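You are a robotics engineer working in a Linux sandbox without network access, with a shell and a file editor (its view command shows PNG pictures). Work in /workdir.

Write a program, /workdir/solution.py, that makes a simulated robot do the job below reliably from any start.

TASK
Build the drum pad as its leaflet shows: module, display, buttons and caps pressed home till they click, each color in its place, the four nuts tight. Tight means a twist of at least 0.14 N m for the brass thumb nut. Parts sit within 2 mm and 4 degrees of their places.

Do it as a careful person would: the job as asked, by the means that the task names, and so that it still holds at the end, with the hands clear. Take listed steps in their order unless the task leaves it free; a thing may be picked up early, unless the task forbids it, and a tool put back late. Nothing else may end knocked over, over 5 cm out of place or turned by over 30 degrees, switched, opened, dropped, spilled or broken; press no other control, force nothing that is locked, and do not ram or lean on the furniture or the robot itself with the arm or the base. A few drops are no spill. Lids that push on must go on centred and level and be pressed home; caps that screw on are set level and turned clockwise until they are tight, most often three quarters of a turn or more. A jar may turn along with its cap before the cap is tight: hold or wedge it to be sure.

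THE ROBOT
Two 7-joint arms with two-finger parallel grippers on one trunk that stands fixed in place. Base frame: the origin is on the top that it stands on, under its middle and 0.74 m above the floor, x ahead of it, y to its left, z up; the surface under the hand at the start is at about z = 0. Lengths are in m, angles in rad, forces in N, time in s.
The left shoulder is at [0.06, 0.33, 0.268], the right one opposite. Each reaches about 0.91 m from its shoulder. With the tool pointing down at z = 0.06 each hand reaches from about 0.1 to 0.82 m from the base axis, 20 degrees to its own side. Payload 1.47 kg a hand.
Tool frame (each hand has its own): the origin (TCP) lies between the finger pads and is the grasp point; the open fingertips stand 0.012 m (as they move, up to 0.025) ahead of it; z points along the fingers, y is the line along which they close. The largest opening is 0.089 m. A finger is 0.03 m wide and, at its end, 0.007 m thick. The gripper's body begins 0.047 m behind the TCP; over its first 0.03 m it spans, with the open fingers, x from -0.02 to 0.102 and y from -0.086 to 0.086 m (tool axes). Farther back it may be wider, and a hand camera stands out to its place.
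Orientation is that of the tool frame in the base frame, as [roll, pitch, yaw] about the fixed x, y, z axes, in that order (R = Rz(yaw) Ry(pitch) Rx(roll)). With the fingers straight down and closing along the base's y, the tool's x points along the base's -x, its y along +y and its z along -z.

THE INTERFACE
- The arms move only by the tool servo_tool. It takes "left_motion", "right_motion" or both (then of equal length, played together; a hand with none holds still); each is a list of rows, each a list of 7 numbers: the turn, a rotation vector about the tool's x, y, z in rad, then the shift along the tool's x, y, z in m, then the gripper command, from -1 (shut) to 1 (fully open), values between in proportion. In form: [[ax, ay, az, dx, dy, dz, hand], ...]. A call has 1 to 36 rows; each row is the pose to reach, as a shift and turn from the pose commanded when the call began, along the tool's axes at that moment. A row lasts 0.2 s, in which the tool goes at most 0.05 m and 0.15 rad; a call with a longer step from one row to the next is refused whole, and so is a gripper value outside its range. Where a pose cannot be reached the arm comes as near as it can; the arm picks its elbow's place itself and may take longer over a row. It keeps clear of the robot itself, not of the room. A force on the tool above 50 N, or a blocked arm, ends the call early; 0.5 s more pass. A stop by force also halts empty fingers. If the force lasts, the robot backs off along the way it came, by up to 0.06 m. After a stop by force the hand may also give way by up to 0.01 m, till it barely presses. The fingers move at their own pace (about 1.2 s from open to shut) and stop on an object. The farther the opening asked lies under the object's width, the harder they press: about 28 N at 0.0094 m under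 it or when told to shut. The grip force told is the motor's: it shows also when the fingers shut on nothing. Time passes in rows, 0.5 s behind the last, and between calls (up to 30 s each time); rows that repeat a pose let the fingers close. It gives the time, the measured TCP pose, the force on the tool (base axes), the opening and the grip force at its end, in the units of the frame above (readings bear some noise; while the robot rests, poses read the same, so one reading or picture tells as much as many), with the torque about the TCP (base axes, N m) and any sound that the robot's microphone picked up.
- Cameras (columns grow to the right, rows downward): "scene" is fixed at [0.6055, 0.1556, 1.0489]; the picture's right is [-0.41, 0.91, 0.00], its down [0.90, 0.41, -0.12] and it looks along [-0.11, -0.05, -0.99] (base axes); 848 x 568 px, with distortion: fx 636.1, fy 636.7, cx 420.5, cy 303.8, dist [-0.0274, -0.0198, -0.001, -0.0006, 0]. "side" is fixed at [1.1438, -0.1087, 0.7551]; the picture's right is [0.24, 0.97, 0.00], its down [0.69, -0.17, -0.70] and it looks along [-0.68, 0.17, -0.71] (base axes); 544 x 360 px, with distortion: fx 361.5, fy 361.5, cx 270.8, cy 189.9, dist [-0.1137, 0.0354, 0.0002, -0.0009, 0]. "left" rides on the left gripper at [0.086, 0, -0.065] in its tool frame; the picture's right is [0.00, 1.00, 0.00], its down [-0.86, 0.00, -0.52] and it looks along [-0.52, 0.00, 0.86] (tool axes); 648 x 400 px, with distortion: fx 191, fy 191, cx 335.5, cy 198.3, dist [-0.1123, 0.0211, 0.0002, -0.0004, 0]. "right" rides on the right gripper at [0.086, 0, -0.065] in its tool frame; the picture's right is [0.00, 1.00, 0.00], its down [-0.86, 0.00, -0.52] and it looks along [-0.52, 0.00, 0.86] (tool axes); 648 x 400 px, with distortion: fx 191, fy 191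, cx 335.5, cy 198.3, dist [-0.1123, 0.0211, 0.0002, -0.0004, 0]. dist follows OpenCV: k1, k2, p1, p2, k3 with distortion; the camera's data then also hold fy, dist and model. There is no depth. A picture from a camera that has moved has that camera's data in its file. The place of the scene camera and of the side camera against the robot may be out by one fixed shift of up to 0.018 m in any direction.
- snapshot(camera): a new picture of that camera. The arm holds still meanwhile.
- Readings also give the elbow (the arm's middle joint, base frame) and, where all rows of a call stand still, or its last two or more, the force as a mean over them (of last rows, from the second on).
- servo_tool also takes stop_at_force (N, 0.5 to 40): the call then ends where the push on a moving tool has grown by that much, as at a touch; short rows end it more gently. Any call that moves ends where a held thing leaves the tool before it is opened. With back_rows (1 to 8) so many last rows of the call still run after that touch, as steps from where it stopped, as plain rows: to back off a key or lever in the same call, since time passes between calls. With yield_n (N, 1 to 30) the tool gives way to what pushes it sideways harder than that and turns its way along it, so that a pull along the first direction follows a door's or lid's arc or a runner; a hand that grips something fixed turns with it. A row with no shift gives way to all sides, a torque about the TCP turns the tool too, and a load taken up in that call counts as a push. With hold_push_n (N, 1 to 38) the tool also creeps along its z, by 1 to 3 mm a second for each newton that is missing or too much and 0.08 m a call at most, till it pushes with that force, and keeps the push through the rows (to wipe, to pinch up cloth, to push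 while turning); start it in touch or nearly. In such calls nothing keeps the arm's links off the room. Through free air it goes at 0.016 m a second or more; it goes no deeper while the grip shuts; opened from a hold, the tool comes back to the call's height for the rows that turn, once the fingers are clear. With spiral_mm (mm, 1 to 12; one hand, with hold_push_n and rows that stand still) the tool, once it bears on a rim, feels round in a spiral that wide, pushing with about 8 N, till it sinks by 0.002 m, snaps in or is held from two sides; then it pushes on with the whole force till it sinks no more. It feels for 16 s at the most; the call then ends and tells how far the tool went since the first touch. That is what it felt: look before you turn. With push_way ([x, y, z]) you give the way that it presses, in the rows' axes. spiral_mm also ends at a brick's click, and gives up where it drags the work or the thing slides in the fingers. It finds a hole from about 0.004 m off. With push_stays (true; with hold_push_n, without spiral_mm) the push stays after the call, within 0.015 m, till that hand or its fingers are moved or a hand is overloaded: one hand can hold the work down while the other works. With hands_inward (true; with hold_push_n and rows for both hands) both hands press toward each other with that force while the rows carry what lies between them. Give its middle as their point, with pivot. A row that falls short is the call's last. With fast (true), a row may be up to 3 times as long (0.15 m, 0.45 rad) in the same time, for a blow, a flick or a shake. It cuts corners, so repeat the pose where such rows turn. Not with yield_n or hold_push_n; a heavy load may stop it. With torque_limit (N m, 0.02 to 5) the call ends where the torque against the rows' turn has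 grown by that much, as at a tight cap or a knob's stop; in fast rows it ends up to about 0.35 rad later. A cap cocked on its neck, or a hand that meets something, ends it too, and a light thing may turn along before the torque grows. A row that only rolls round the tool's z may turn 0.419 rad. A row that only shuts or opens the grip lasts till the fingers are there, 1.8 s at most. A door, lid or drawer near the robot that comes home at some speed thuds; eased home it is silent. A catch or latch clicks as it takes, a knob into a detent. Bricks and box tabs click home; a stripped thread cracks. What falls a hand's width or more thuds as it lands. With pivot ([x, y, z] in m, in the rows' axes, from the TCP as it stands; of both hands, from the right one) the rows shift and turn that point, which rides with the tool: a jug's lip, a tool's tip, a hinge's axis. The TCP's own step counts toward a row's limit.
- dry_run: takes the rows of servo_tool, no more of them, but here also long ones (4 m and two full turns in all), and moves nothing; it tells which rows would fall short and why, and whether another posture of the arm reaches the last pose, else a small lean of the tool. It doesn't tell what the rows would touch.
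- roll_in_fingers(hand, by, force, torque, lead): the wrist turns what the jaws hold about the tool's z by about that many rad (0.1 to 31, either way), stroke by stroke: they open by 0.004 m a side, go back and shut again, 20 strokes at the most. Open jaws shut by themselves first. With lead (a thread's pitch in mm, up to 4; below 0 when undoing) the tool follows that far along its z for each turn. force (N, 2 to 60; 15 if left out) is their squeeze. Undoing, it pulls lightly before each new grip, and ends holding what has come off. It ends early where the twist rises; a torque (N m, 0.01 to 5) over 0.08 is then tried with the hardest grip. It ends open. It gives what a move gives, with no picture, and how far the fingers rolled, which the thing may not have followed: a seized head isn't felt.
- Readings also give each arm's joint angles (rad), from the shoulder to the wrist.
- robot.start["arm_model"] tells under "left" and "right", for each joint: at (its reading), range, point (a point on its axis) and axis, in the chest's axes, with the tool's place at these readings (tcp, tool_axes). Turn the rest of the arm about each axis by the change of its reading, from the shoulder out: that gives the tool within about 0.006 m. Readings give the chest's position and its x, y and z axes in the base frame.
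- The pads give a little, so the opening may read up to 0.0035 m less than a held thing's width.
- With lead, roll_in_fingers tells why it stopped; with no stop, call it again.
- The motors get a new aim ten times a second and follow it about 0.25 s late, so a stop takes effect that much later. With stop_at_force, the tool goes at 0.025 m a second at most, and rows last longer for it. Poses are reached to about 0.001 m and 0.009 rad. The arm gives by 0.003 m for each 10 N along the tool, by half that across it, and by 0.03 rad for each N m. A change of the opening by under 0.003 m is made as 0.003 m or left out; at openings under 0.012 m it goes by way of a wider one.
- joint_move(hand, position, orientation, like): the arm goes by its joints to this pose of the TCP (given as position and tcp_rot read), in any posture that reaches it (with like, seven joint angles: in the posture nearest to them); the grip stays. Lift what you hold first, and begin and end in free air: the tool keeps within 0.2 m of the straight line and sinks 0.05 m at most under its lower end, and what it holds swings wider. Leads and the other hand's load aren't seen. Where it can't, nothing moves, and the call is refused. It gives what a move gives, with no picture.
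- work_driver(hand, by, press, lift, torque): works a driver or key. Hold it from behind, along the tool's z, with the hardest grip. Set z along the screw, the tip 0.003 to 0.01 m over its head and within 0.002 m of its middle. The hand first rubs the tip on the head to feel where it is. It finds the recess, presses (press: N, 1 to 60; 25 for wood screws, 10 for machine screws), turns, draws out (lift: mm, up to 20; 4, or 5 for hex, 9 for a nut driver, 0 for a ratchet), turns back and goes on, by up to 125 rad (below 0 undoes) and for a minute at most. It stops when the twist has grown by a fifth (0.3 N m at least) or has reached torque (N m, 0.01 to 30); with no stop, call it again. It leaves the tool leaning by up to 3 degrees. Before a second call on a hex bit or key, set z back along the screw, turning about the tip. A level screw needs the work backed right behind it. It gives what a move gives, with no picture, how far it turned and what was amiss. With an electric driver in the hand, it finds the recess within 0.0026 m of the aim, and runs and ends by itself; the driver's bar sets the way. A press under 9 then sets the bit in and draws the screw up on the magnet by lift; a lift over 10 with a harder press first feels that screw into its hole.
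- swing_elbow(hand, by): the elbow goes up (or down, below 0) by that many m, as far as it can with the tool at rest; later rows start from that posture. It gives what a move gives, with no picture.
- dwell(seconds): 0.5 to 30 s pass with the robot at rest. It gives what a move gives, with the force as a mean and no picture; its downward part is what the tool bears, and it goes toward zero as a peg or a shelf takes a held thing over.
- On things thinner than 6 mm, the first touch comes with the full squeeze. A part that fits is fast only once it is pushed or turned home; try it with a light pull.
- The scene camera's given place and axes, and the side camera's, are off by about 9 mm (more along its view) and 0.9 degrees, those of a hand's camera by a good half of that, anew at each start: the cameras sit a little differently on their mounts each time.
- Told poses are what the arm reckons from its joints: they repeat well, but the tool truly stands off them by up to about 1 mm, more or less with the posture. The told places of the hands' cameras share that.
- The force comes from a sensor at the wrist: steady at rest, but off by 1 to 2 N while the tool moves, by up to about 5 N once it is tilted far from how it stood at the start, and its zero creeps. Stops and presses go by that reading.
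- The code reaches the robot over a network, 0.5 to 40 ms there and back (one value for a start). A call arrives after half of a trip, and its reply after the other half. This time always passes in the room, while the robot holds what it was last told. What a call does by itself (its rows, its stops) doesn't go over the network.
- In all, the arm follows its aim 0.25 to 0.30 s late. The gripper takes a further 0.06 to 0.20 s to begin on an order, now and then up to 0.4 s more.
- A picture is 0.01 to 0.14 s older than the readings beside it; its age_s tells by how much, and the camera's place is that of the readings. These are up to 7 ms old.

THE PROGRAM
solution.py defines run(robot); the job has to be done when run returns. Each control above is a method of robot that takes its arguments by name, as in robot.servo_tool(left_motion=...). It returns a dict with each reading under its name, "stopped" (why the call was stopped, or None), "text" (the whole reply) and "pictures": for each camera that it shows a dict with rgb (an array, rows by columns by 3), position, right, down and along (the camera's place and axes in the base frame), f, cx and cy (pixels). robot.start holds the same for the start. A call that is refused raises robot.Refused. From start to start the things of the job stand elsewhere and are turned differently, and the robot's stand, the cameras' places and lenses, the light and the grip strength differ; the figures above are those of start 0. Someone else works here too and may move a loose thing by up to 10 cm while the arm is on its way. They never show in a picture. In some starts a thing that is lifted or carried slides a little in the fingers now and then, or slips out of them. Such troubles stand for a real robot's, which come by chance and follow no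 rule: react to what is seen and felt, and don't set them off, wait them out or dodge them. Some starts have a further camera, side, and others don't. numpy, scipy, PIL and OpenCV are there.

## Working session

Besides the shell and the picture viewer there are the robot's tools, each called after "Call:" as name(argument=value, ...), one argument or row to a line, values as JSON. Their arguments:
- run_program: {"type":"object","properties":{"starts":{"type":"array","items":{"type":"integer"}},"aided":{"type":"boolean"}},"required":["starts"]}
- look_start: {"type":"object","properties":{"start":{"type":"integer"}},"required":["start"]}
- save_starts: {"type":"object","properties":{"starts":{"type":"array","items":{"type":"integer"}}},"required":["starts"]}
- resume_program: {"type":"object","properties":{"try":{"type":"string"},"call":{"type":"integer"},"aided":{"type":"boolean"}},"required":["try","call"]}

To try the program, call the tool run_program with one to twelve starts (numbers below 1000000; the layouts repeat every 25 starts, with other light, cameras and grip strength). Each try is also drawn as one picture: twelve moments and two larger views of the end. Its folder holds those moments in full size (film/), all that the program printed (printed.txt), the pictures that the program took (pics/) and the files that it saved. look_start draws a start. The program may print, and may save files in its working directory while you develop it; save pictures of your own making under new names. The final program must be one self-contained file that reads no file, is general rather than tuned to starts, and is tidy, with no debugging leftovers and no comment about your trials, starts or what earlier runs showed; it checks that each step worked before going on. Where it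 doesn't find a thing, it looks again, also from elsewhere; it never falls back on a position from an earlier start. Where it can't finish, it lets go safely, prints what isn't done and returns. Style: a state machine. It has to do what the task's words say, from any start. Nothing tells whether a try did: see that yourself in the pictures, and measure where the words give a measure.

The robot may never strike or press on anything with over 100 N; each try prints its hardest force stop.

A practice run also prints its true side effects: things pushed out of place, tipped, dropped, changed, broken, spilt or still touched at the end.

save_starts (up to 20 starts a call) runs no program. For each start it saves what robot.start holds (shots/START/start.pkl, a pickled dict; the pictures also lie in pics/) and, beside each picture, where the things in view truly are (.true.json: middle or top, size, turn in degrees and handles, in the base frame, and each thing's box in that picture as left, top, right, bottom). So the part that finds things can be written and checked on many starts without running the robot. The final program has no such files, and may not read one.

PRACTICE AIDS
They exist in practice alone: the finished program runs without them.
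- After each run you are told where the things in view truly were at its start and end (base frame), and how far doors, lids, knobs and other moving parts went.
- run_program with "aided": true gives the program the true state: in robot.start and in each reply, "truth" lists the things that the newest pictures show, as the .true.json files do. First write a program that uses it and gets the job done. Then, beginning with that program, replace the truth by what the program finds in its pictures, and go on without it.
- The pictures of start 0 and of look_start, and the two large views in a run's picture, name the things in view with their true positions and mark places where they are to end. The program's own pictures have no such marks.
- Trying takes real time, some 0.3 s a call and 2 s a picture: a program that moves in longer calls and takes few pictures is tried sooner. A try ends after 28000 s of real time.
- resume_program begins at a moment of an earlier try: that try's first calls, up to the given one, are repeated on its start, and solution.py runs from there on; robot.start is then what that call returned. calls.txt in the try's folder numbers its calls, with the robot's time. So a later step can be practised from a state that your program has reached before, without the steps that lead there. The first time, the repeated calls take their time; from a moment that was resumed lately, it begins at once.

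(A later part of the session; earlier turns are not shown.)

```bash
cd /workdir && cat src/h_job.py
```

```text
# ------------------------------------------------------------------------------------------------
# The job
# ------------------------------------------------------------------------------------------------

PATIENCE = 8
TIGHT = 0.23
STROKE = 2.8
THREAD = 0.9 * MM
RUN_DOWN = 24
HANGING = 0.026
CLINGING = 0.85
FIRM = 32
HARDEST = 47
HOPS = (around(1.3, 6), around(2.5, 10))


class Job:
    """The state machine. Each state is a method that returns the next; None ends the job."""

    def __init__(self, robot):
        self.robot = robot
        self.arms = [Arm(robot, side) for side in ("right", "left")]
        self.arm, self.todo = self.arms[0], list(STEPS)
        self.planner = self.bench = self.scene_camera = None
        self.part = self.plan = self.held = self.place = self.seat = None
        self.width, self.turned, self.handed_over = 0.0, 0.0, False
        self.setbacks = self.moves = self.tries = self.states = 0

    def run(self):
        state = self.survey
        while state:
            self.states += 1
            try:
                state = state()
            except (Setback, self.robot.Refused, ValueError) as trouble:
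                print(f"Setback with {self.step}: {trouble}.")
                self.setbacks += 1
                state = self.recover if self.setbacks < PATIENCE + 6 else None
        print(f"Not done: {', '.join(map(str, self.todo))}." if self.todo else "All done.")

    @property
    def step(self):
        return self.todo[0] if self.todo else "the last move"

    # Helpers

    def travel(self, goal, opening=None):
        """Takes the working arm to goal, over everything and with what it holds."""
        arm, load, pace = self.arm, np.zeros((0, 3)), BRISK
        if self.held and self.step.kind in PANELS:
            load, pace = self.held(box_points(*PANELS[self.step.kind].blocks[0], 0.02)), STEADY
        elif self.held:
            load, pace = self.part.at(self.held).skin, CARRYING
        arm.grip = arm.grip if opening is None else opening
        direct = arm.aim.near(goal, 0.012, 0.15)
        arm.follow([goal] if direct else self.planner.route(arm, goal, load) if self.planner
                   else list(arm.arc(goal)), goal, pace)
        if self.emptied():
            raise Setback("it left the fingers")

    def emptied(self):
        """Whether the fingers have lost what they held."""
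        return self.held and self.arm.opening < self.width - 5 * MM

    def park(self):
        if not self.arm.pose.near(self.arm.home, 0.01, 0.05):
            self.travel(self.arm.home, FULL_OPENING)
            self.arm.unwind()

    def use(self, arm):
        if arm is not self.arm:
            self.park()
            self.arm = arm

    def view_from(self, pose, opening=LOOKING):
        """A list of the view from that pose; it is empty if there is no pose."""
        if pose is None:
            return []
        with contextlib.suppress(FellShort):
            self.travel(pose, opening)
        return [self.arm.look()]

    def scene_view(self):
        for arm in self.arms:
            self.use(arm)
        self.park()
        return View(self.robot.snapshot(camera="scene")["pictures"]["scene"])

    def own_panel(self):
        """The loose panel on the working arm's side, and that side of the mat."""
        return ("plate", -1) if self.arm.side == "right" else ("board", 1)

    def views_over(self, point, height, turns):
        yaws = self.arm.azimuth(point) + np.array(turns) * DEG
        return [view for yaw in yaws for view in self.view_from(
            self.planner.viewpoint(self.arm, point, height, yaw=yaw), FULL_OPENING)]

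    def views_along_mat(self, v):
        points = self.bench.mat([(self.own_panel()[1] * u, v, MAT) for u in (0.36, 0.21, 0.06)])
        return [view for point in points for view in self.views_over(point, 0.21, [0])]

    def handy(self, point):
        return min(self.arms, key=lambda arm: abs(apart(point, arm.shoulder) - 0.45))

    def find(self, views, centre, radius, lost=False, laid=None):
        """Brings the map up to date around centre. Gives the nearest part for this step there."""
        views = [self.bench.paint(view) for view in views]
        steps = [step for step in self.todo if step.kind == self.step.kind]
        found = self.bench.find_parts(views, centre, radius, self.step.shades if lost else (),
                                      steps, laid)
        self.bench.renew(found, views, centre, radius, [(s.kind, s.colour) for s in self.todo])
        return min((part for part in self.wanted() if part in found),
                   key=lambda part: apart(part.pose.p, centre), default=None)

    def wanted(self):
        return [part for part in self.bench.loose
                if (part.kind, part.colour) == (self.step.kind, self.step.colour)]

    def take(self, pose):
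        """Comes down on the thing at that pose as planned and closes the fingers on it."""
        arm, plan = self.arm, self.plan
        self.travel(plan.pick.raised(HOVER), plan.opening)
        arm.settle(plan.pick, 0.8 * MM)
        for _ in range(2):
            if not arm.lower(arm.pose.p[2] - plan.pick.p[2], 6, SLOW):
                break
        if arm.pose.p[2] > plan.pick.p[2] + 2 * MM:
            raise Setback("the fingers met something on their way down")
        arm.open_to(0)
        self.width, held = plan.opening - 2 * GAP, plan.pick.inverse() * pose
        if not -4.5 * MM < arm.opening - self.width < 1.5 * MM:
            arm.open_to(max(plan.opening, arm.opening + GAP))
            raise Setback("the fingers didn't close on it as they should")
        self.held = held.shifted(arm.pose.local(plan.pick.p) * [1, 0, 1])
        self.place = self.bench.case.inverse() * plan.put * held
        self.tries, arm.clicked = 0, False

    def height(self):
        """How far what is held stands above its seat."""
        return (self.arm.pose * self.held).p[2] - self.seat.p[2]

    def lower_in(self):
        """Lowers what is held into its seat, trying around it if need be. True if it went in.

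        A socket that brings the board up with it has found its header too.
        """
        arm, fit, panel = self.arm, FITS[self.step.kind], self.step.kind in PANELS
        home, unloaded = self.seat * self.held.inverse(), arm.force[2]
        mouth = home.p[2] + fit.mouth
        firm = fit.probe if panel or self.step.kind == "nut" else FIRM
        socket = self.step.kind in ("module", "display")
        for hop in HOPS[self.tries]:
            goal = home.shifted(home.R @ hop)
            arm.move(goal.at_height(arm.aim.p[2]))
            if self.height() > fit.entry + 8 * MM:
                arm.lower(self.height() - fit.entry - 5 * MM, 5, SLOW)
            arm.settle(goal, angle=0.004 if panel else 0.012)
            arm.press(lambda z: firm if z < mouth else fit.probe, home.p[2] - 2 * MM)
            if self.emptied() and not arm.clicked:
                raise Setback("it left the fingers")
            if self.step.kind == "nut" and self.height() < 1.5 * MM:
                raise Setback("it doesn't meet the thread")
            if socket and self.height() < -1.5 * MM and not arm.clicked:
                raise Setback("it has given way in the fingers")
            if arm.clicked or self.height() < fit.mouth:
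                return True
            arm.lift(max(fit.entry - self.height(), 0) + 4 * MM)
            if socket and unloaded - arm.force[2] > CLINGING:
                arm.lower(self.height(), 4)
                return True
        self.tries += 1
        if self.tries == len(HOPS):
            raise Setback("it doesn't go in")
        return False

    def let_go(self):
        self.held = None
        self.arm.open_to(self.width + 2 * GAP)

    def put_down(self, depth):
        """Lowers what is held by depth or till it touches, and leaves it there. Gives its pose."""
        if not self.arm.lower(depth - 7 * MM, 4, SLOW):
            self.arm.lower(7 * MM, 4)
        pose = self.arm.pose * self.held
        self.let_go()
        self.arm.lift(HOVER)
        return pose

    def done(self):
        """Leaves the step behind, with the hand clear of it."""
        self.arm.lift(0.035)
        if self.step.kind not in PANELS:
            self.bench.loose.remove(self.part)
            self.bench.fitted.append(self.part.at(self.place))
        self.todo.pop(0)
        self.setbacks = self.moves = self.states = self.turned = 0
        self.part = None
        return self.choose

    # States: finding things

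    def survey(self):
        """Finds the panels, calibrates both hands' cameras on them and maps the parts."""
        scene = self.scene_view()
        rough, panels, views = search_kit(scene), {}, [scene]
        self.bench = Bench(rough, search_leaflet(scene, rough["case"]))
        self.planner = Planner(self.bench, self.arms)
        for arm in self.arms:
            self.use(arm)
            arm.mount, arm.bias = MOUNT, np.zeros(3)
            name, side = self.own_panel()
            own = self.views_over(rough[name].p, 0.2, [70 * side, -70 * side])
            along = self.views_along_mat(-0.17)
            case = self.views_over(rough["case"]((0.05 * side, 0, 0)), 0.2, [60, -60])
            shown = [name] * len(own) + [None] * len(along) + ["case"] * len(case)
            rough[name] = right_way_round(name, own, rough[name])
            found, misfit = calibrate(arm, own + along + case, shown, rough)
            if misfit > 0.8 or not {name, "case"} <= set(found):
                raise Setback(f"the {arm.side} camera's pictures don't agree")
            off = panels.setdefault("case", found["case"]).p - found["case"].p
            arm.bias, panels[name] = arm.bias + off, found[name].shifted(off)
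            views += own + along + case
        align_scene(scene, rough, panels)
        self.bench = Bench(panels, search_leaflet(scene, panels["case"]))
        self.planner = Planner(self.bench, self.arms)
        self.scene_camera = scene.told
        self.find(views, self.bench.case.p, 0.62)
        return self.choose

    def choose(self):
        if not self.todo or self.setbacks > PATIENCE or self.states > 90:
            return self.finish
        if self.step.kind in PANELS:
            return self.take_panel
        if self.part not in self.wanted():
            self.part = min(self.wanted(), default=None, key=lambda part: (
                not PANELS["case"].covers(self.bench.case, part.pose.p),
                part.pose.tilt - part.score))
        return self.inspect if self.part else self.search

    def search(self):
        """Looks over the whole mat again for a part that is missing."""
        scene = self.scene_view()
        scene.told = self.scene_camera
        if self.step.kind in PANELS:
            self.bench.find_again(self.step.kind, scene)
            point = self.bench.panels[self.step.kind].p
            self.use(self.handy(point))
            self.bench.measure_fallen(self.step.kind, self.views_over(point, 0.26, [60, -60]))
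            return self.choose
        views = [scene]
        for arm in self.arms:
            self.use(arm)
            views += self.views_along_mat(-0.17) + self.views_along_mat(0.02)
        if not self.find(views, self.bench.case.p, 0.62, lost=True):
            raise Setback("it is nowhere to be seen")
        return self.choose

    def inspect(self):
        """Looks at the part from two sides or more, and plans what to do with it."""
        point = self.part.pose.p
        plan = self.planner.for_part(self.part, self.step, self.moves)
        laid = self.part if self.moves and abs(self.part.pose.axis[2]) < 0.7 else None
        self.use(plan.arm if plan else self.handy(point))
        viewpoint = functools.partial(self.planner.viewpoint, self.arm)
        above = plan.pick.raised(HOVER) if plan else viewpoint(point, 0.17)
        views = self.view_from(viewpoint(point, 0.17, unlike=[above(MOUNT.p)] if above else []))
        views += self.view_from(above)
        self.bench.loose.remove(self.part)
        self.part = self.find(views, point, 0.07, lost=True, laid=laid)
        if not self.part:
            for _ in range(2):
                views += self.view_from(viewpoint(point, 0.22, unlike=[v.camera.p for v in views]))
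            self.part = self.find(views[-2:], point, 0.16, lost=True)
            return self.choose
        if self.part.overturned or self.part.shape.holes and self.part.lead < 0.09:
            for side in level(heading(self.part.pose.axis) + np.arange(3) * np.pi / 2):
                views += self.view_from(viewpoint(self.part.pose.p, 0.13, side=side))
            closer = self.find(views, self.part.pose.p, 0.03, lost=True, laid=laid)
            self.part = closer or self.part
            if self.part not in self.bench.loose:
                self.bench.loose.append(self.part)
        self.plan = self.planner.for_part(self.part, self.step, self.moves)
        if not self.plan:
            self.part, self.plan = self.planner.clearing(self.part)
            plan = self.plan
        if not self.plan:
            raise Setback("there is no way to take it")
        self.handed_over = not (self.handed_over or self.plan.arm is self.arm or plan is self.plan)
        return self.choose if self.handed_over else self.take_part

    # States: the board and the plate

    def take_panel(self):
        """Looks at the case from where the panel will hang over it, then takes the panel.

        One that has fallen onto the case goes back to its stand first.
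        """
        name, bench = self.step.kind, self.bench
        back = bench.in_the_way(name)
        for look_at in ("case", name, None)[int(back):]:
            goal = bench.rests[name] if back else bench.case * self.step.place
            self.plan = self.planner.for_panel(name, goal)
            if not self.plan:
                raise Setback("there is no way to take it")
            self.use(self.plan.arm)
            if look_at == "case":
                view, = self.view_from(self.plan.put.raised(HANGING), self.plan.opening)
                self.seat = bench.locate(view, "case", LOOSE) * self.step.place
            elif look_at:
                view, = self.view_from(self.plan.pick.raised(HOVER), self.plan.opening)
                bench.locate(view, name)
        self.take(bench.panels[name])
        return self.put_back if back else self.fit_panel

    def put_back(self):
        """Lays the panel that is held on its stand."""
        name, bench = self.step.kind, self.bench
        self.travel((bench.rests[name] * self.held.inverse()).raised(HOVER))
        self.put_down(HOVER + 3 * MM)
        bench.panels[name] = bench.rests[name]
        bench.update()
        return self.choose

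    def fit_panel(self):
        """Hangs the panel over the case, sees how it sits in the fingers and lowers it."""
        arm, name = self.arm, self.step.kind
        self.travel((self.seat * self.held.inverse()).raised(HANGING))
        pose, share = find_held_panel(name, arm.look(), arm.pose * self.held)
        if share < 0.45:
            raise Setback("it doesn't show as it should in the fingers")
        self.held = arm.pose.inverse() * pose
        return self.check_panel if self.lower_in() else self.fit_panel

    def check_panel(self):
        """Lets the panel go and looks from above whether it lies in its seat."""
        name, bench = self.step.kind, self.bench
        self.let_go()
        self.arm.lift(HOVER)
        pose, share = find_held_panel(name, self.arm.look(), self.seat)
        high = pose.p[2] - self.seat.p[2] > 3 * MM
        if share < 0.45 or high or not pose.near(self.seat, 0.01, 2.5 * DEG):
            bench.panels[name] = pose
            bench.fallen.add(name)
            bench.update()
            raise Setback("it doesn't lie in its seat")
        bench.mounted[name] = self.step.place
        bench.update()
        return self.done()

    # States: the small parts

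    def take_part(self):
        pose = self.part.pose
        self.use(self.plan.arm)
        self.take(Pose.flat(pose.p, pose.yaw) if self.plan.final else pose)
        self.bench.loose.remove(self.part)
        if not self.plan.final:
            return self.set_down
        self.seat = self.bench.case * self.step.place
        centred = apart(pose.p, self.seat.p) < 2 * MM
        aligned = not self.part.shape.box or abs(wrap(pose.yaw - self.seat.yaw)) < 3 * DEG
        sunk = self.height() < FITS[self.step.kind].mouth + 2 * MM
        return self.fasten if centred and aligned and sunk else self.fit_part

    def set_down(self):
        """Puts the part on a free spot of the mat, turned as planned."""
        self.travel(self.plan.put.raised(HOVER))
        pose = self.put_down(HOVER + MM)
        if pose.tilt < 35 * DEG:
            pose = Pose.flat(pose.p, pose.yaw).at_height(MAT + self.part.shape.height / 2)
        self.part = self.part.at(pose)
        self.bench.loose.append(self.part)
        self.moves += 1
        return self.choose

    def fit_part(self):
        """Holds the part over its seat, sees both in one picture and lowers it in."""
        arm, fit = self.arm, FITS[self.step.kind]
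        self.travel((self.bench.case * self.place * self.held.inverse()).raised(0.08 - fit.foot))
        view = self.bench.paint(arm.look())
        expected, self.held = self.held, in_fingers(self.part.at(self.held), view)
        if not self.held.near(expected, 2.2 * MM, 0.3):
            raise Setback("it doesn't sit in the fingers as it should")
        view.hide(arm.pose(self.part.at(self.held).skin))
        self.bench.locate(view, spot=self.place.p + UP * (fit.entry - self.part.shape.height / 2))
        self.seat = self.bench.case * self.place
        return self.fasten if self.lower_in() else self.fit_part

    def fasten(self):
        """Leaves the part in its seat, where it counts as loose till it has clicked or is tight."""
        self.let_go()
        self.part = self.part.at(self.seat)
        self.bench.loose.append(self.part)
        return self.screw if self.step.kind == "nut" else self.press

    def press(self):
        """Presses the part home with the shut fingers, unless it has clicked already."""
        arm = self.arm
        top = self.seat.p[2] + self.part.shape.height / 2 + tip_lead(0)
        for _ in range(2):
            if not arm.clicked:
                arm.move(Pose(self.seat.p, arm.aim.R).at_height(top + 0.01))
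                arm.open_to(0)
                arm.press(lambda z: HARDEST, top - 3 * MM)
        if not arm.clicked:
            raise Setback("it doesn't click home")
        return self.done()

    def screw(self):
        """Runs the nut down stroke by stroke, till a slow stroke confirms that it is tight."""
        arm, snug = self.arm, False
        lowest = self.seat.p[2] - self.part.shape.height / 2 + 2.5 * MM + tip_lead(self.width)
        for _ in range(16):
            first = min(max(arm.twist, 1 - STROKE), STROKE) if snug else STROKE
            arm.roll_to(first)
            arm.open_to(0)
            if arm.opening < self.width - 5 * MM:
                raise Setback("it isn't on its stud")
            stopped = arm.roll_to(*((first - 1, 0.1) if snug else [-STROKE]), torque_limit=TIGHT)
            self.turned += first - arm.twist
            sinking = THREAD * (first - arm.twist) / (2 * np.pi)
            arm.open_to(self.plan.opening)
            if stopped and snug and self.turned > RUN_DOWN:
                return self.done()
            snug = stopped and not snug
            arm.move(arm.aim.at_height(max(arm.aim.p[2] - sinking, lowest)))
        raise Setback("it doesn't get tight")

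    # States: trouble and the end

    def recover(self):
        """Gets the hand clear, puts down what it still holds, or looks for what it has lost."""
        arm = self.arm
        arm.aim = arm.pose
        arm.play([arm.aim] * 2)
        lost, panel = self.emptied(), self.todo and self.step.kind in PANELS
        if lost:
            self.held = None
        arm.lift(max((0.16 if panel else 0.12) - arm.aim.p[2], 0.01))
        if self.setbacks > PATIENCE + 2 or self.setbacks > PATIENCE and not self.held:
            return self.finish
        if self.held and panel:
            return self.put_back
        if self.held:
            self.plan = self.planner.set_aside(arm, self.part.at(self.held), self.width + 2 * GAP)
            if not self.plan:
                raise Setback("there is no room to put it down")
            return self.set_down
        self.park()
        if not self.scene_camera:
            return self.survey
        return self.search if lost or panel and self.setbacks > 1 else self.choose

    def finish(self):
        """Lowers what is still held till it touches, lets go and takes both hands away."""
        if self.held:
            self.put_down(self.arm.aim.p[2])
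        for arm in self.arms:
            self.use(arm)
        self.park()


def run(robot):
    Job(robot).run()
```

```bash
cd /workdir && cat src/f_bench.py; cat t131.py; cat t132.py; wc -l o1.txt o2.txt
```

```text
# ------------------------------------------------------------------------------------------------
# What stands on the table
# ------------------------------------------------------------------------------------------------

class Relief:
    """Heights above the table, in cells of 1 mm. Called with points, it gives those there."""

    CORNER = np.array([-0.7, -0.35])

    def __init__(self, mat, heights=None):
        self.mat, self.wider = mat, {}
        self.heights = np.zeros((900, 1400), np.uint16) if heights is None else heights

    def cells(self, points):
        cells = (self.mat.local(points)[..., :2] - self.CORNER) / MM + 0.5
        return np.clip(cells, 0, np.array(self.heights.shape[::-1]) - 1).astype(np.int32)

    def __call__(self, points):
        cells = self.cells(points)
        return self.heights[cells[..., 1], cells[..., 0]] * (0.1 * MM)

    def with_blocks(self, blocks):
        """With these boxes on it, each given with the pose of its frame."""
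        heights = self.heights.copy()
        corners = [pose(box_points(*box, 1)) for pose, box in blocks]
        for points in sorted(corners, key=lambda points: points[:, 2].max()):
            cv2.fillConvexPoly(heights, cv2.convexHull(self.cells(points)),
                               round(points[:, 2].max() / (0.1 * MM)))
        return Relief(self.mat, np.maximum(heights, self.heights))

    def with_parts(self, parts):
        heights = self.heights.copy()
        for part in parts:
            skin = part.skin
            np.maximum.at(heights, tuple(self.cells(skin).T[::-1]),
                          np.maximum(skin[:, 2] / (0.1 * MM), 0).astype(np.uint16))
        return Relief(self.mat, heights)

    def widened(self, by):
        """With everything wider on all sides by so many mm, or narrower."""
        if by not in self.wider:
            disc = cv2.getStructuringElement(cv2.MORPH_ELLIPSE, (2 * abs(by) + 1,) * 2)
            change = cv2.dilate if by > 0 else cv2.erode
            self.wider[by] = Relief(self.mat, change(self.heights, disc))
        return self.wider[by]


def search_kit(scene):
    """Rough poses of the three panels from the scene camera."""
    def search(name, centre, radius, yaws, cell):
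        centre = np.r_[centre[:2], PANELS[name].rest]
        return search_panel(PANELS[name], scene, centre, radius, yaws, cell)

    case = search("case", (0.45, 0), 0.35, np.arange(0, 180, 2) * DEG, 4 * MM)
    if case.R[:2, 1] @ case.p[:2] > 0:
        case = Pose.flat(case.p, case.yaw + np.pi)
    yaws = case.yaw + np.array([-4, 0, 4, 176, 180, 184]) * DEG
    return {"case": case, **{name: search(name, case.p, 0.42, yaws, 3 * MM)
                             for name in ("board", "plate")}}


def align_scene(scene, rough, panels):
    """Corrects the scene camera's place so that it shows the panels where they were measured."""
    case = panels["case"]
    edges = np.vstack([placed(PANELS[name].edges, case.inverse() * pose)
                       for name, pose in panels.items()])
    true, seen = (np.array([poses[name].p @ [1, 1j, 0] for name in panels])
                  for poses in (panels, rough))
    twist = np.angle(np.vdot(true - true.mean(), seen - seen.mean()))
    shown, _ = fit_edges(edges, Pose.flat(rough["case"].p, case.yaw + twist), [scene],
                         np.array([0.03] * 5 + [0.1]), (8, 6, 4, 3, 2, 1.5, 1.5))
    scene.told = case * shown.inverse() * scene.told


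def search_leaflet(scene, case):
    """The pose of the leaflet's foot. It stands behind the case, whiter than what's around it."""
    points = LEAFLET_EDGES[:, :3]
    inward = unit(points.mean(0) - points) * 9 * MM
    u, v = np.meshgrid(np.arange(-0.25, 0.25, 0.006), np.arange(0.12, 0.3, 0.004))
    feet = case.at_height(0)(np.c_[u.ravel(), v.ravel(), np.zeros(u.size)])
    white, best = scene.rgb.min(2), []
    for angle in np.arange(-30, 31, 1.5) * DEG:
        axes = turn(UP * (case.yaw + angle))
        inner, outer = (scene.project(feet[:, None] + (points + side * inward) @ axes.T)
                        for side in (1, -1))
        seen = scene.sample(inner, scene.clear) & scene.sample(outer, scene.clear)
        contrast = np.clip(scene.sample(inner, white) - scene.sample(outer, white), -40, 50)
        scores = (contrast * seen).sum(1)
        best.append((scores.max(), Pose(feet[scores.argmax()], axes)))
    return fit_edges(LEAFLET_EDGES, max(best, key=lambda b: b[0])[1], [scene], LEVEL, (4, 3, 2))[0]


class Bench:
    """The mat, the leaflet, the panels, the loose parts and the parts that are fitted."""

    def __init__(self, panels, leaflet):
        self.panels, self.rests, self.leaflet = dict(panels), dict(panels), leaflet
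        self.mat = panels["case"].at_height(0)
        self.stands = [(panels[name].at_height(0), box)
                       for name in panels for box in PANELS[name].stand]
        self.loose, self.fitted, self.mounted, self.fallen = [], [], {}, set()
        self.update()

    @property
    def case(self):
        return self.panels["case"]

    def update(self):
        """Brings the ground up to date with the panels."""
        for name, place in self.mounted.items():
            self.panels[name] = self.case * place
        blocks = [(pose, box) for name, pose in self.panels.items() for box in PANELS[name].blocks]
        blocks += [(self.leaflet, box) for box in LEAFLET_BLOCKS]
        self.ground = Relief(self.mat).with_blocks([(self.mat, MAT_BLOCK)] + self.stands + blocks)

    def obstacles(self, but=None):
        fitted = [part.at(self.case * part.pose) for part in self.fitted]
        return self.ground.with_parts([part for part in self.loose if part is not but] + fitted)

    def outline(self, name, view):
        """The edges that a view should show of a panel; of the case, with what is mounted in it.

        Where a side of the mounted plate faces the camera, its lower edge is the one that shows.
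        """
        places = {name: Pose(), **(self.mounted if name == "case" else {})}
        top = "plate" if "plate" in places else name
        edges = np.vstack([placed(PANELS[key].edges, places[key])
                           for key in places if top != "plate" or key == top])
        if "plate" in self.mounted:
            to_eye = self.case.local(view.camera.p) - edges[:, :3]
            facing = (np.cross(edges[:, 3:], UP) * to_eye).sum(1) > 0
            edges[facing & ~PANELS[top].covers(Pose(), edges[:, :3], -2 * MM), 2] -= 4 * MM
        for part in self.fitted:
            if part.kind in ("button", "cap"):
                edges = edges[apart(edges[:, :3], part.pose.p) > 0.014]
        points = self.panels[name](edges[:, :3])
        rays = points + np.arange(0.007, 0.08, 0.002)[:, None, None] * unit(view.camera.p - points)
        in_sight = (self.obstacles().widened(2)(rays) < rays[..., 2] + MM).all(0)
        return edges[in_sight | (name in self.fallen)], top, places[top]

    def locate(self, view, name="case", freedom=LIFTED, spot=(0, 0, 0)):
        """Finds a panel again, most exactly at a spot of its frame. Gives its pose as seen."""
        (edges, top, place), old = self.outline(name, view), self.panels[name]
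        fallen = name in self.fallen
        freedom = ADRIFT if fallen else freedom
        pose, share = fit_edges(edges, old, [view], freedom, (8, 5) * fallen + (4, 2.5, 1.5, 1.2))
        if share < 0.65:
            yaws = self.panels[top].yaw + np.arange(-40, 41, 2) * DEG
            rough = search_panel(PANELS[top], view, self.panels[top].p, 0.11, yaws, 2 * MM)
            again = fit_edges(edges, rough * place.inverse(), [view], freedom)
            pose, share = max((pose, share), again, key=lambda fit: fit[1])
        if share < 0.45:
            raise Setback(f"the {name} doesn't show where it was")
        ray = pose(spot) - view.camera.p
        point = view.camera.p + ray * (old(spot)[2] - view.camera.p[2]) / ray[2]
        self.panels[name] = pose if fallen else Pose.flat(point, pose.yaw) * Pose(np.negative(spot))
        self.update()
        return pose

    def find_again(self, name, scene):
        """Finds roughly where a panel has fallen, in the scene camera's picture."""
        self.panels[name] = search_panel(PANELS[name], scene, np.r_[self.case.p[:2], 0.04], 0.42,
                                         np.arange(0, 360, 4) * DEG, 3 * MM)
        self.fallen.add(name)
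        self.update()

    def measure_fallen(self, name, views):
        pose, share = find_fallen_panel(name, views, self.panels[name]) if views else (None, 0)
        if share < 0.45:
            raise Setback("it is nowhere to be seen")
        self.panels[name] = pose
        self.update()

    def in_the_way(self, name):
        """Whether a loose panel lies on the case or against it."""
        points = self.panels[name](PANELS[name].edges[:, :3])
        return name in self.fallen and PANELS["case"].covers(self.case, points, 0.01).any()

    def renew(self, found, views, centre, radius, wanted):
        """Replaces the loose parts that the views show by those found, up to the numbers wanted."""
        def stays(point):
            unseen = apart(point, centre) > radius or len(self.showing(views, point)) < 2
            return unseen and all(apart(point, new.pose.p) > 0.014 for new in found)

        kept = [part for part in self.loose if stays(part.pose.p)]
        self.loose, wanted = [], list(wanted)
        for part in sorted(found + kept, key=lambda part: -part.score - 0.1 * (part in found)):
            if (part.kind, part.colour) in wanted:
                wanted.remove((part.kind, part.colour))
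                self.loose.append(part)

    def paint(self, view):
        (u0, v0, _), (u1, v1, z) = MAT_BLOCK + np.array([[4, 4, 0], [-4, -4, 0]]) * MM
        if not view.tints:
            paint(view, self.mat(np.mgrid[u0:u1:3 * MM, v0:v1:3 * MM, z:z:1j].reshape(3, -1).T))
        return view

    def showing(self, views, point):
        """Those of the views that show point and what is around it, the sharpest first."""
        nearby = point + box_points((-0.012, -0.012, 0), (0.012, 0.012, 0.012), 0.012)
        shown = []
        for view in views:
            ray = point + np.arange(0.012, 0.3, 0.002)[:, None] * unit(view.camera.p - point)
            if view.sees(nearby).mean() > 0.85 and (self.ground(ray) < ray[:, 2] + 3 * MM).all():
                shown.append(view)
        return sorted(shown, key=lambda view: -sharpness(view, point))[:5]

    def find_parts(self, views, centre, radius, lost, steps, laid):
        """The loose parts within radius of centre.

        One of the colours lost may also lie on a panel, or stand in the seat of one of the steps.
        laid is a part as the hand has laid it down there.
        """
        seats = {step: self.case * step.place for step in steps}
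        grid = ground_grid(centre, radius + 0.05, 3 * MM, 0)
        grid[..., 2] = self.ground.widened(-4)(grid) + 9 * MM
        found = [part.at(self.case * part.pose) for part in self.fitted]
        for _, colour, point in blobs(views, grid, 3 * MM):
            u, v, _ = self.mat.local(point)
            taken = any(np.linalg.norm(part.skin - point, axis=1).min() < 0.009
                        for part in found if part.colour == colour)
            built_on = self.ground(point) > MAT + MM or any(
                PANELS[name].covers(pose, point, 4 * MM) for name, pose in self.panels.items())
            on_table = abs(u) <= 0.58 and -0.26 < v < 0.24 and point[2] <= 0.075
            if (taken or not on_table or apart(point, centre) > radius + 0.02
                    or (built_on and colour not in lost)):
                continue
            shown = self.showing(views, point)
            part = len(shown) > 1 and identify(colour, point, self.ground, shown, seats, laid)
            if part and part.score > 0.27:
                found.append(part)
        kept = found[:len(self.fitted)]
        for part in sorted(found[len(kept):], key=lambda part: -part.score):
            if all(np.linalg.norm(part.pose.p - other.pose.p) > 0.016 for other in kept):
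                kept.append(part)
        return [part for part in kept[len(self.fitted):] if apart(part.pose.p, centre) < radius]


from t76 import *
import glob,re,time
fg=fill_glare;seen=set();L=[];R={}
for d in sorted(glob.glob('runs/0[23]*_start*'),reverse=True):
    s=int(d.split('start')[1])
    if s in seen or not os.path.exists(d+'/st/0_survey.pkl') or int(d[5:8])<28:continue
    seen.add(s);L.append(d)
def load(d):
    f=open(d+'/rec.pkl','rb');o=[]
    for _ in range(130):
        try:o.append(pickle.load(f))
        except Exception:break
    return o
rec.load=load
for d in L[int(sys.argv[1])::2]:
    S=re.findall(r'STATE #(\d+) \S+ (\w+)',open(d+'/out.txt').read());k=[n for _,n in S].index('take_panel');a,e=int(S[k-1][0]),int(S[k][0])
    for name in sys.argv[2:]:
        sys.modules["t76"].fill_glare=fg if name!='old' else lambda *a:0
        job,V=state_views(d,'%d_take_panel.pkl'%e,range(a,e+1));V[0].told=job.scene_camera;b=job.bench
        V=[b.paint(v) for v in V];F=b.find_parts(V,b.case.p,.62,(),[],None)
        R.setdefault(d[5:],{})[name]=[(p.kind,p.colour,float(p.score),float(p.lead),p.pose.p,p.pose.tilt) for p in F]
        R[d[5:]]['truth']=[t for v in V for t in v.truth]
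    pickle.dump(R,open('o131_%s.pkl'%sys.argv[1],'wb'))
import pickle,numpy as np,collections,sys
from lib import STEPS,apart
R={};[R.update(pickle.load(open('o131_%d.pkl'%k,'rb'))) for k in(0,1)];print(len(R))
for name in sys.argv[1:]:
    S=collections.defaultdict(list);low=[];extra=[]
    for d,r in R.items():
        W=[(s.kind,s.colour) for s in STEPS if s.colour]
        for k,c,sc,lead,p,tilt in sorted(r[name],key=lambda x:-x[2]):
            if (k,c) in W:
                W.remove((k,c));S[k,c].append(sc)
                if sc<.38:low.append((d,k,c,round(sc,2)))
            else:extra.append((d,k,c,round(sc,2)))
        low+=[(d,k,c,'MISSING') for k,c in W]
    print(name,' '.join('%s %s %.2f/%.2f;'%(c[:3],k[:3],min(v),np.median(v)) for (k,c),v in sorted(S.items())))
    print('  low',low);print('  extra',extra)
0 o1.txt
0 o2.txt
0 total
```

```bash
cd /workdir && python3 t132.py old new; cat src/e_parts.py
```

```text
14
old blu but 0.44/0.67; gre but 0.53/0.82; red but 0.56/0.68; whi but 0.43/0.61; yel but 0.47/0.59; blu cap 0.65/0.82; gre cap 0.70/0.80; red cap 0.60/0.76; yel cap 0.55/0.68; sla dis 0.41/0.46; blu mod 0.53/0.70; bra nut 0.32/0.63;
  low [('036_start222', 'nut', 'brass', 0.32), ('039_start212', 'button', 'yellow', 'MISSING')]
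  extra [('039_start209', 'button', 'white', 0.27), ('039_start212', 'button', 'white', 0.29), ('039_start212', 'button', 'white', 0.28)]
new blu but 0.44/0.67; gre but 0.53/0.82; red but 0.56/0.68; whi but 0.43/0.61; yel but 0.39/0.60; blu cap 0.65/0.82; gre cap 0.70/0.80; red cap 0.60/0.76; yel cap 0.57/0.70; sla dis 0.41/0.46; blu mod 0.53/0.69; bra nut 0.32/0.63;
  low [('036_start222', 'nut', 'brass', 0.32)]
  extra [('039_start209', 'button', 'white', 0.27), ('039_start212', 'button', 'white', 0.29), ('039_start212', 'button', 'white', 0.28)]
# ------------------------------------------------------------------------------------------------
# Finding the small parts
# ------------------------------------------------------------------------------------------------

EVEN = np.array([1.2 * MM, 1.2 * MM, 1e-5, 1e-4, 1e-4, 0.1])
ASKEW = np.array([1.2 * MM, 1.2 * MM, 1.2 * MM, 0.12, 0.12, 0.12])
SEATED = np.array([0.6 * MM, 0.6 * MM, 1.5 * MM, 0.02, 0.02, 0.03])
GRASPED = np.array([1.2 * MM, 1e-5, 1e-5, 1e-4, 1e-4, 0.1])
SEEN_SHORT = {"button": 0.65 * MM, "nut": 0.3 * MM, "display": 0.3 * MM}


class Part:
    """A small part as it was seen.

    score tells how well its shape suited the pictures, and lead by how much better than any other
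    guess. freedom is how far a fit may move it, and nothing of it shows below the height floor.
    """

    def __init__(self, kind, colour, pose, overturned=False):
        self.kind, self.colour, self.pose, self.overturned = kind, colour, pose, overturned
        self.shape = OVERTURNED[kind][0] if overturned else SHAPES[kind]
        self.tint = "slate" if overturned else colour
        self.score, self.lead, self.freedom, self.floor = 0.0, 0.0, EVEN, -np.inf

    def at(self, pose):
        moved = copy.copy(self)
        moved.pose = pose
        return moved

    def edges(self, view):
        edges, bold = self.shape.edges(self.pose.local(view.camera.p))
        edges = placed(edges, self.pose)
        seen = view.sees(edges[:, :3]) & (edges[:, 2] > self.floor)
        return edges[seen], bold[seen]

    @property
    def skin(self):
        return self.pose(self.shape.skin)


def ramp(value, low, high):
    return np.clip((value - low) / (high - low), 0, 1).astype(np.float32)


def fill_glare(tints, rgb):
    """Gives each burnt-out patch of a picture the colour that shows at its fringe."""
    burnt = rgb[..., :2].min(2) > 238
    patches, _ = ndimage.label(ndimage.binary_dilation(burnt, iterations=2))
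    for colour in ROW + ("brass",):
        shares = np.bincount(patches.ravel(), tints[colour].ravel()) / np.bincount(patches.ravel())
        fill = burnt * ramp(shares, 0.05, 0.15)[patches]
        tints[colour], tints["white"] = np.maximum(tints[colour], fill), tints["white"] * (1 - fill)


def paint(view, mat):
    """Gives a view its layers: how much each pixel has each colour, and the edges' directions."""
    pixels = view.project(mat[view.sees(mat)])
    over_mat = np.zeros_like(view.clear)
    over_mat[tuple(pixels.T[::-1].astype(int))] = 1
    over_mat = cv2.morphologyEx(over_mat, cv2.MORPH_CLOSE, np.ones((11, 11)))
    wood = view.sample(pixels)
    wood = wood[(wood[:, 2] < 0.87 * wood[:, 1]) & (wood[:, 2] > 0.55 * wood[:, 1])
                & (wood[:, 0] > wood[:, 1]) & (wood[:, 0] < 1.4 * wood[:, 1]) & (wood[:, 0] < 250)]
    wood = np.median(wood / wood[:, 1:2], 0) if len(wood) > 40 else np.array([1.19, 1, 0.74])
    rgb = cv2.GaussianBlur(view.rgb, (0, 0), 0.6)
    r, g, b = np.moveaxis(np.log((rgb + 6) / (175 * wood + 6)).astype(np.float32), -1, 0)
    a, c = r - g, b - g
    backdrop = cv2.medianBlur(view.rgb[..., 2].astype(np.uint8), 91 if view.arm else 61)
    gleam = np.log((rgb[..., 2] + 6) / (backdrop + 6.0))
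    grey = ramp(c, 0.04, 0.13) * ramp(c, 0.6, 0.4) * ramp(abs(a + 0.1), 0.35, 0.2)
    gold = ramp(c, -0.12, -0.35) * ramp(a, -0.45, -0.3) * ramp(a + 0.2 * c, 0.3, 0.15)
    warm = ramp(a + 0.2 * c, -0.16, -0.06)
    blue = ramp(c, 0.36, 0.6) * ramp(a, -0.05, -0.25)
    tints = {
        "red": ramp(a, 0.2, 0.55) * ramp(c, -0.15, 0.05) * ramp(c, 0.7, 0.5),
        "green": ramp(a, -0.3, -0.6) * ramp(c, 0.25, 0.05), "blue": blue,
        "yellow": gold * (1 - 0.6 * warm), "brass": gold * (0.4 + 0.6 * warm),
        "white": grey * ramp(gleam + 0.5 * over_mat, 0.1, 0.33),
        "slate": np.maximum(blue, grey * ramp(gleam, -0.25, -0.6))}
    fill_glare(tints, rgb)
    view.tints = {colour: (255 * tint).astype(np.uint8) for colour, tint in tints.items()}
    view.shade = g.copy()
    shades = np.stack([0.5 * g, a, 1.3 * c], -1)
    dx, dy = (cv2.Sobel(shades, -1, *order, scale=1 / 8) for order in ((1, 0), (0, 1)))
    field = np.stack([(dx * dx - dy * dy).sum(2), 2 * (dx * dy).sum(2)], -1)
    field /= np.linalg.norm(field, axis=2, keepdims=True) + 0.028 ** 2
    view.fields = [cv2.GaussianBlur(field * view.clear[..., None], (0, 0), s) for s in (0.6, 1.5)]


def sharpness(view, point):
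    """Pixels a mm at point, counting less toward the picture's rim."""
    local = view.camera.local(point)
    return view.focus[0] * MM / np.linalg.norm(local, axis=-1) * np.sqrt(abs(unit(local)[..., 2]))


def shifted_points(part, points, steps):
    """Points of the part after each small shift and turn of it."""
    reach = points @ part.pose.R.T
    return part.pose.p + steps[:, None, :3] + reach + np.cross(steps[:, None, 3:], reach)


def hole_merit(part, view, steps):
    """For each step, whether the end that faces the view is dark in its middle as it should be."""
    eye = unit(part.pose.local(view.camera.p))
    end = np.sign(eye[2])
    reach = around(5.5, 6) + UP * end * part.shape.height / 2
    points = shifted_points(part, reach, steps)
    shades = view.sample(view.project(points), view.shade)
    dark = ramp(np.median(shades[:, 1:], axis=1) - shades[:, 0], 0.08, 0.4)
    merit = 2 * dark - 1 if end in part.shape.holes else -dark
    return merit * ramp(abs(eye[2]), 0.25, 0.55) * view.sees(points[0]).all()


def suit(part, views, steps=np.zeros((1, 6)), blur=False):
    """For each small shift and turn of the part, how well its edges suit the pictures."""
    total, weight = np.zeros(len(steps)), 1e-9
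    for view in views:
        edges, bold = part.edges(view)
        if not bold.any():
            continue
        points, scale = edges[:, :3], sharpness(view, part.pose.p)
        ways = np.concatenate([np.broadcast_to(np.eye(3)[:, None], (3,) + points.shape),
                               np.cross(np.eye(3)[:, None], points - part.pose.p),
                               [edges[:, 3:], 0 * points]])
        pixels = view.project(points + 1e-4 * ways)
        slopes = (pixels[:7] - pixels[7]) / 1e-4
        normal = unit(slopes[6])[:, ::-1] * [1, -1]
        double = np.c_[normal[:, 0] ** 2 - normal[:, 1] ** 2, 2 * normal.prod(1)]
        pixels = pixels[7] + np.tensordot(steps, slopes[:6], 1)
        merit = np.einsum("sek,ek->s", view.sample(pixels, view.fields[blur]), double)
        for side in (1, -1):
            beside = pixels[:, bold] + side * (1.3 + 1.2 * scale * blur) * normal[bold]
            merit += side * view.tint(beside, part.tint).sum(1)
        middle = (pixels[:, bold] + pixels.mean(1, keepdims=True)) / 2
        merit += 0.5 * (view.tint(middle, part.tint) - 0.7).sum(1)
        if part.shape.holes and not blur:
            merit += 5 * hole_merit(part, view, steps)
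        total += merit * scale
        weight += (bold.sum() + 0.3 * (~bold).sum()) * scale
    return total / weight / 2


SCATTER = np.random.default_rng(0).standard_normal((5, 150, 6)) * np.sign(np.arange(150))[:, None]


def unrest(part, ground, steps):
    """For each step, by how much the part would sink into the ground or lack support."""
    points = shifted_points(part, part.shape.skin[::3], steps)
    sunk = (ground.widened(-3)(points) - points[..., 2]).max(1)
    gaps = points[..., 2] - ground.widened(3)(points)
    sides = [(points[0] - part.pose.p) @ level(a * 60 * DEG) > 2 * MM for a in range(6)]
    hanging = np.max([gaps[:, side].min(1) for side in sides], 0)
    return np.maximum(sunk - 0.8 * MM, 0) + np.maximum(hanging - MM, 0)


def improve(part, views, spread, ground=None):
    """The part moved, within a few times spread, to where it suits the pictures best."""
    def merit(steps, blur):
        scores = suit(part, views, steps, blur)
        return scores - 40 * unrest(part, ground, steps) if ground else scores

    for scatter, size in zip(SCATTER, (1, 0.7, 0.5, 0.3, 0.15)):
        steps = scatter * spread * size
        if not part.shape.box:
            steps[:, 3:] -= np.outer(steps[:, 3:] @ part.pose.axis, part.pose.axis)
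        part = part.at(part.pose.nudged(steps[np.argsort(-merit(steps, size > 0.5))[:5]].mean(0)))
    part.score = float(merit(np.zeros((1, 6)), False)[0])
    return part


def polish(part, views, freedom, reaches=(1.5, 1)):
    """The part fitted to a fraction of a pixel."""
    start = part.pose
    for reach in reaches:
        pose, edges = part.pose, [e[bold] for e, bold in map(part.edges, views)]
        traced = [view.trace(e, reach) for view, e in zip(views, edges)]
        points = [pose.local(e[:, :3]) for e in edges]
        moved = start.step_to(pose)

        def residuals(step):
            return np.concatenate([edge_misfit(view, pose.nudged(step)(p), t)
                                   for view, p, t in zip(views, points, traced)])

        part = part.at(pose.nudged(
            least_squares(residuals, 6, lambda s: (moved + s) / freedom, 0.5, 2)))
    return part


def turn_to_tab(part, views):
    """A display turned so that its gold tab lies where the pictures show it; others as they are."""
    if part.kind != "display" or part.overturned:
        return part
    angles = np.arange(0, 360, 2) * DEG
    spots = part.pose(np.array([9, 10.5, 12])[:, None, None] * MM * level(angles - np.pi / 2)
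                      + UP * (part.shape.height / 2 + 0.7 * MM))
    gold = sum((view.sample(view.project(spots)) @ [1, 0, -0.8]).sum(0).clip(0)
               * sharpness(view, part.pose.p) for view in views)
    gold = ramp(gold - np.median(gold), *np.array([0.3, 0.7]) * (np.ptp(gold) + 1))
    return part.at(part.pose * Pose.flat((0, 0, 0), heading(gold @ level(angles))))


def groove(part, view):
    """How deep a dark ring shows on the near side of the part's top, as around a nut's collar."""
    eye = unit(part.pose.local(view.camera.p))
    ways = level(heading(eye) + np.linspace(-0.8, 0.8, 7))
    spots = np.arange(4, 8.6, 0.5)[:, None, None] * MM * ways + UP * part.shape.height / 2
    shades = view.sample(view.project(part.pose(spots)), view.shade).mean(1)
    rims = np.minimum(np.maximum.accumulate(shades), np.maximum.accumulate(shades[::-1])[::-1])
    return (rims - shades).max() * (eye[2] > 0.3)


def discoloured(part, view):
    """The share of the display or the module that the view shows in another colour than its own."""
    foot, sketch = part.pose * Pose(-UP * part.shape.height / 2), np.zeros_like(view.clear)
    eye = foot.local(view.camera.p)
    for points, blue in sorted(PIECES[part.kind], key=lambda p: -abs(p[0][:, 2].mean() - eye[2])):
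        pixels = view.project(foot(points)).round().astype(np.int32)
        cv2.fillConvexPoly(sketch, cv2.convexHull(pixels), 1 + blue)
    inside = sketch * view.clear > 0
    bluish = ramp(view.rgb[inside] @ [-1.05, 0, 1], 5, 25)
    return np.abs(bluish + 1 - sketch[inside]).sum() / (inside.sum() + 1)


def in_fingers(part, view):
    """The pose of a held part in the tool's frame, as the hand's view shows it.

    The pads square the module's flat sides, so its turn is known better than it can be seen.
    """
    views = [view.in_tool_frame()]
    freedom = GRASPED * [1, 1, 1, 1, 1, 0.001 if part.kind == "module" else 1]
    fit = improve(part, views, freedom)
    if part.shape.holes:
        upturned = improve(part.at(part.pose * Pose(R=turn([np.pi, 0, 0]))), views, freedom)
        fit = upturned if upturned.score > fit.score - 0.05 else fit
    reaches = (6, 4, 2.5, 1.5, 1) if part.shape.box else (4, 2.5, 1.5, 1)
    pose = polish(fit, views, 2 * freedom, reaches).pose
    return pose.shifted([SEEN_SHORT.get(part.kind, 0), 0, 0])


def attitudes(part, askew):
    """The ways in which such a part can rest on even ground, or askew against a step."""
    kind, yaws = part.kind, np.arange(0, 360, 15) * DEG
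    if part.overturned:
        return [Rotation.from_euler("ZXZ", [a, tilt * DEG, roll * DEG]).as_matrix()
                for tilt, roll in OVERTURNED[kind][1] for a in yaws]
    if part.shape.box:
        leans = [turn(level(a) * 25 * DEG) for a in yaws[::4]] if askew else [np.eye(3)]
        return [lean @ turn(UP * a) for lean in leans for a in yaws]
    lying = (84, 65, 108) if kind == "button" else (90, 55, 125)
    tipped = ([(25, yaws[::3]), (155, yaws[::3]), (lying[1], yaws), (lying[2], yaws)] if askew
              else [(0, [0]), (180, [0]), (lying[0], yaws)])
    return [turn(UP * a) @ turn([0, tilt * DEG, 0]) for tilt, headings in tipped for a in headings]


def alike(a, b, angle=40 * DEG):
    """Whether two parts are of one kind and turned much the same way."""
    axes = slice(0 if a.shape.box else 2, 3)
    return a.kind == b.kind and (a.pose.R * b.pose.R).sum(0)[axes].min() > np.cos(angle)


def match(guess, ground, views):
    """The likeliest poses near a guess for such a part at rest on the ground."""
    shape, point = guess.shape, guess.pose.p
    size = np.abs(shape.skin).max()
    ticks = np.arange(-8, 9) * 2 * MM
    shifts = np.array([(x, y, 0, 0, 0, 0) for x in ticks for y in ticks
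                       if np.hypot(x, y) < 0.6 * size + 2 * MM])
    levels = np.unique(ground(point + ring(0, 0, 0, size / MM + 6, 16)[:, :3]))
    fits = []
    for askew in (False, True) if len(levels) > 1 and not guess.overturned else (False,):
        rough = []
        for axes in attitudes(guess, askew):
            part = guess.at(Pose(point, axes).at_height(shape.depth(axes)))
            points = shifted_points(part, shape.skin[::3], shifts)
            rises = np.maximum((ground.widened(-3)(points) - points[..., 2]).max(1), levels[0])
            if not askew:
                rises = levels[np.abs(rises[:, None] - levels).argmin(1)]
            steps = shifts + np.outer(rises, [0, 0, 1, 0, 0, 0])
            scores = suit(part, views[:3], steps, True)
            part.pose, part.score = part.pose.nudged(steps[scores.argmax()]), scores.max()
            rough.append(part)
        starts, most = [], 8 if guess.overturned else 4
        for part in sorted(rough, key=lambda part: -part.score):
            if len(starts) < most and part.score > 0.2 and not any(alike(part, s) for s in starts):
                starts.append(part)
        for part in starts:
            part.freedom = ASKEW if askew else EVEN
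            fit = improve(part, views, part.freedom, ground)
            fit.score -= 0.025 * askew + 0.13 * fit.overturned
            if fit.kind == "nut":
                fit.score -= np.mean([groove(fit, view) for view in views])
                fit.score -= 0.05 * (fit.pose.tilt < 35 * DEG)
            fits.append(fit)
    return fits


def match_either_way(kind, colour, point, ground, views):
    """A list of the likeliest pose for the display or the module, upright or overturned."""
    def merit(fit):
        return fit.score - 2 * np.mean([discoloured(fit, view) for view in views])

    guesses = [Part(kind, colour, Pose(point), overturned) for overturned in (False, True)]
    return sorted((fit for guess in guesses for fit in match(guess, ground, views)), key=merit)[-1:]


def match_seat(kind, colour, seat, ground, views):
    """The likeliest poses for such a part that has dropped into that seat."""
    part = Part(kind, colour, seat)
    part.freedom, part.floor = SEATED, ground.widened(-4)(seat.p) - MM
    return [improve(part.at(seat.raised(rise * MM)), views, SEATED) for rise in (1, 5, 9)]


def blobs(views, grid, cell):
    """Places on a grid of points where the views agree on a colour, the clearest first."""
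    weights = [view.sees(grid) * sharpness(view, grid) ** 2 for view in views]
    pixels = [view.project(grid) for view in views]
    found = []
    for colour in KINDS:
        share = sum(w * view.tint(p, colour)
                    for view, w, p in zip(views, weights, pixels)) / (sum(weights) + 0.05)
        core = ndimage.gaussian_filter(share, 4 * MM / cell)
        rise = core - 0.8 * ndimage.gaussian_filter(share, 20 * MM / cell)
        peaks = (rise == ndimage.maximum_filter(rise, int(18 * MM / cell))) & (rise > 0.2)
        found += list(zip(rise[peaks], itertools.repeat(colour), grid[peaks]))
    return sorted(found, key=lambda blob: -blob[0])


def identify(colour, point, ground, views, seats, laid):
    """The part of that colour near point, on the ground or in one of the free seats, or None."""
    sought = {step.kind: step.colour for step in seats
              if step.kind in OVERTURNED and colour in step.shades}
    fits = [fit for kind in KINDS[colour] if kind not in sought
            for fit in match(Part(kind, colour, Pose(point)), ground, views)]
    for kind in sought:
        fits += match_either_way(kind, sought[kind], point, ground, views)
    fits += [fit for step, seat in seats.items()
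             if step.kind in KINDS[colour] and apart(seat.p, point) < 0.02
             for fit in match_seat(step.kind, colour, seat, ground, views)]
    if not fits:
        return None
    for fit in fits:
        if laid and alike(fit, laid) and apart(fit.pose.p, laid.pose.p) < 0.025:
            fit.score += 0.1
    best = max(fits, key=lambda fit: fit.score)
    best.lead = best.score - max([fit.score for fit in fits if not alike(fit, best)], default=0)
    best = polish(turn_to_tab(best, views), views, best.freedom, (1.5, 1, 1))
    best.floor = -np.inf
    return best
```

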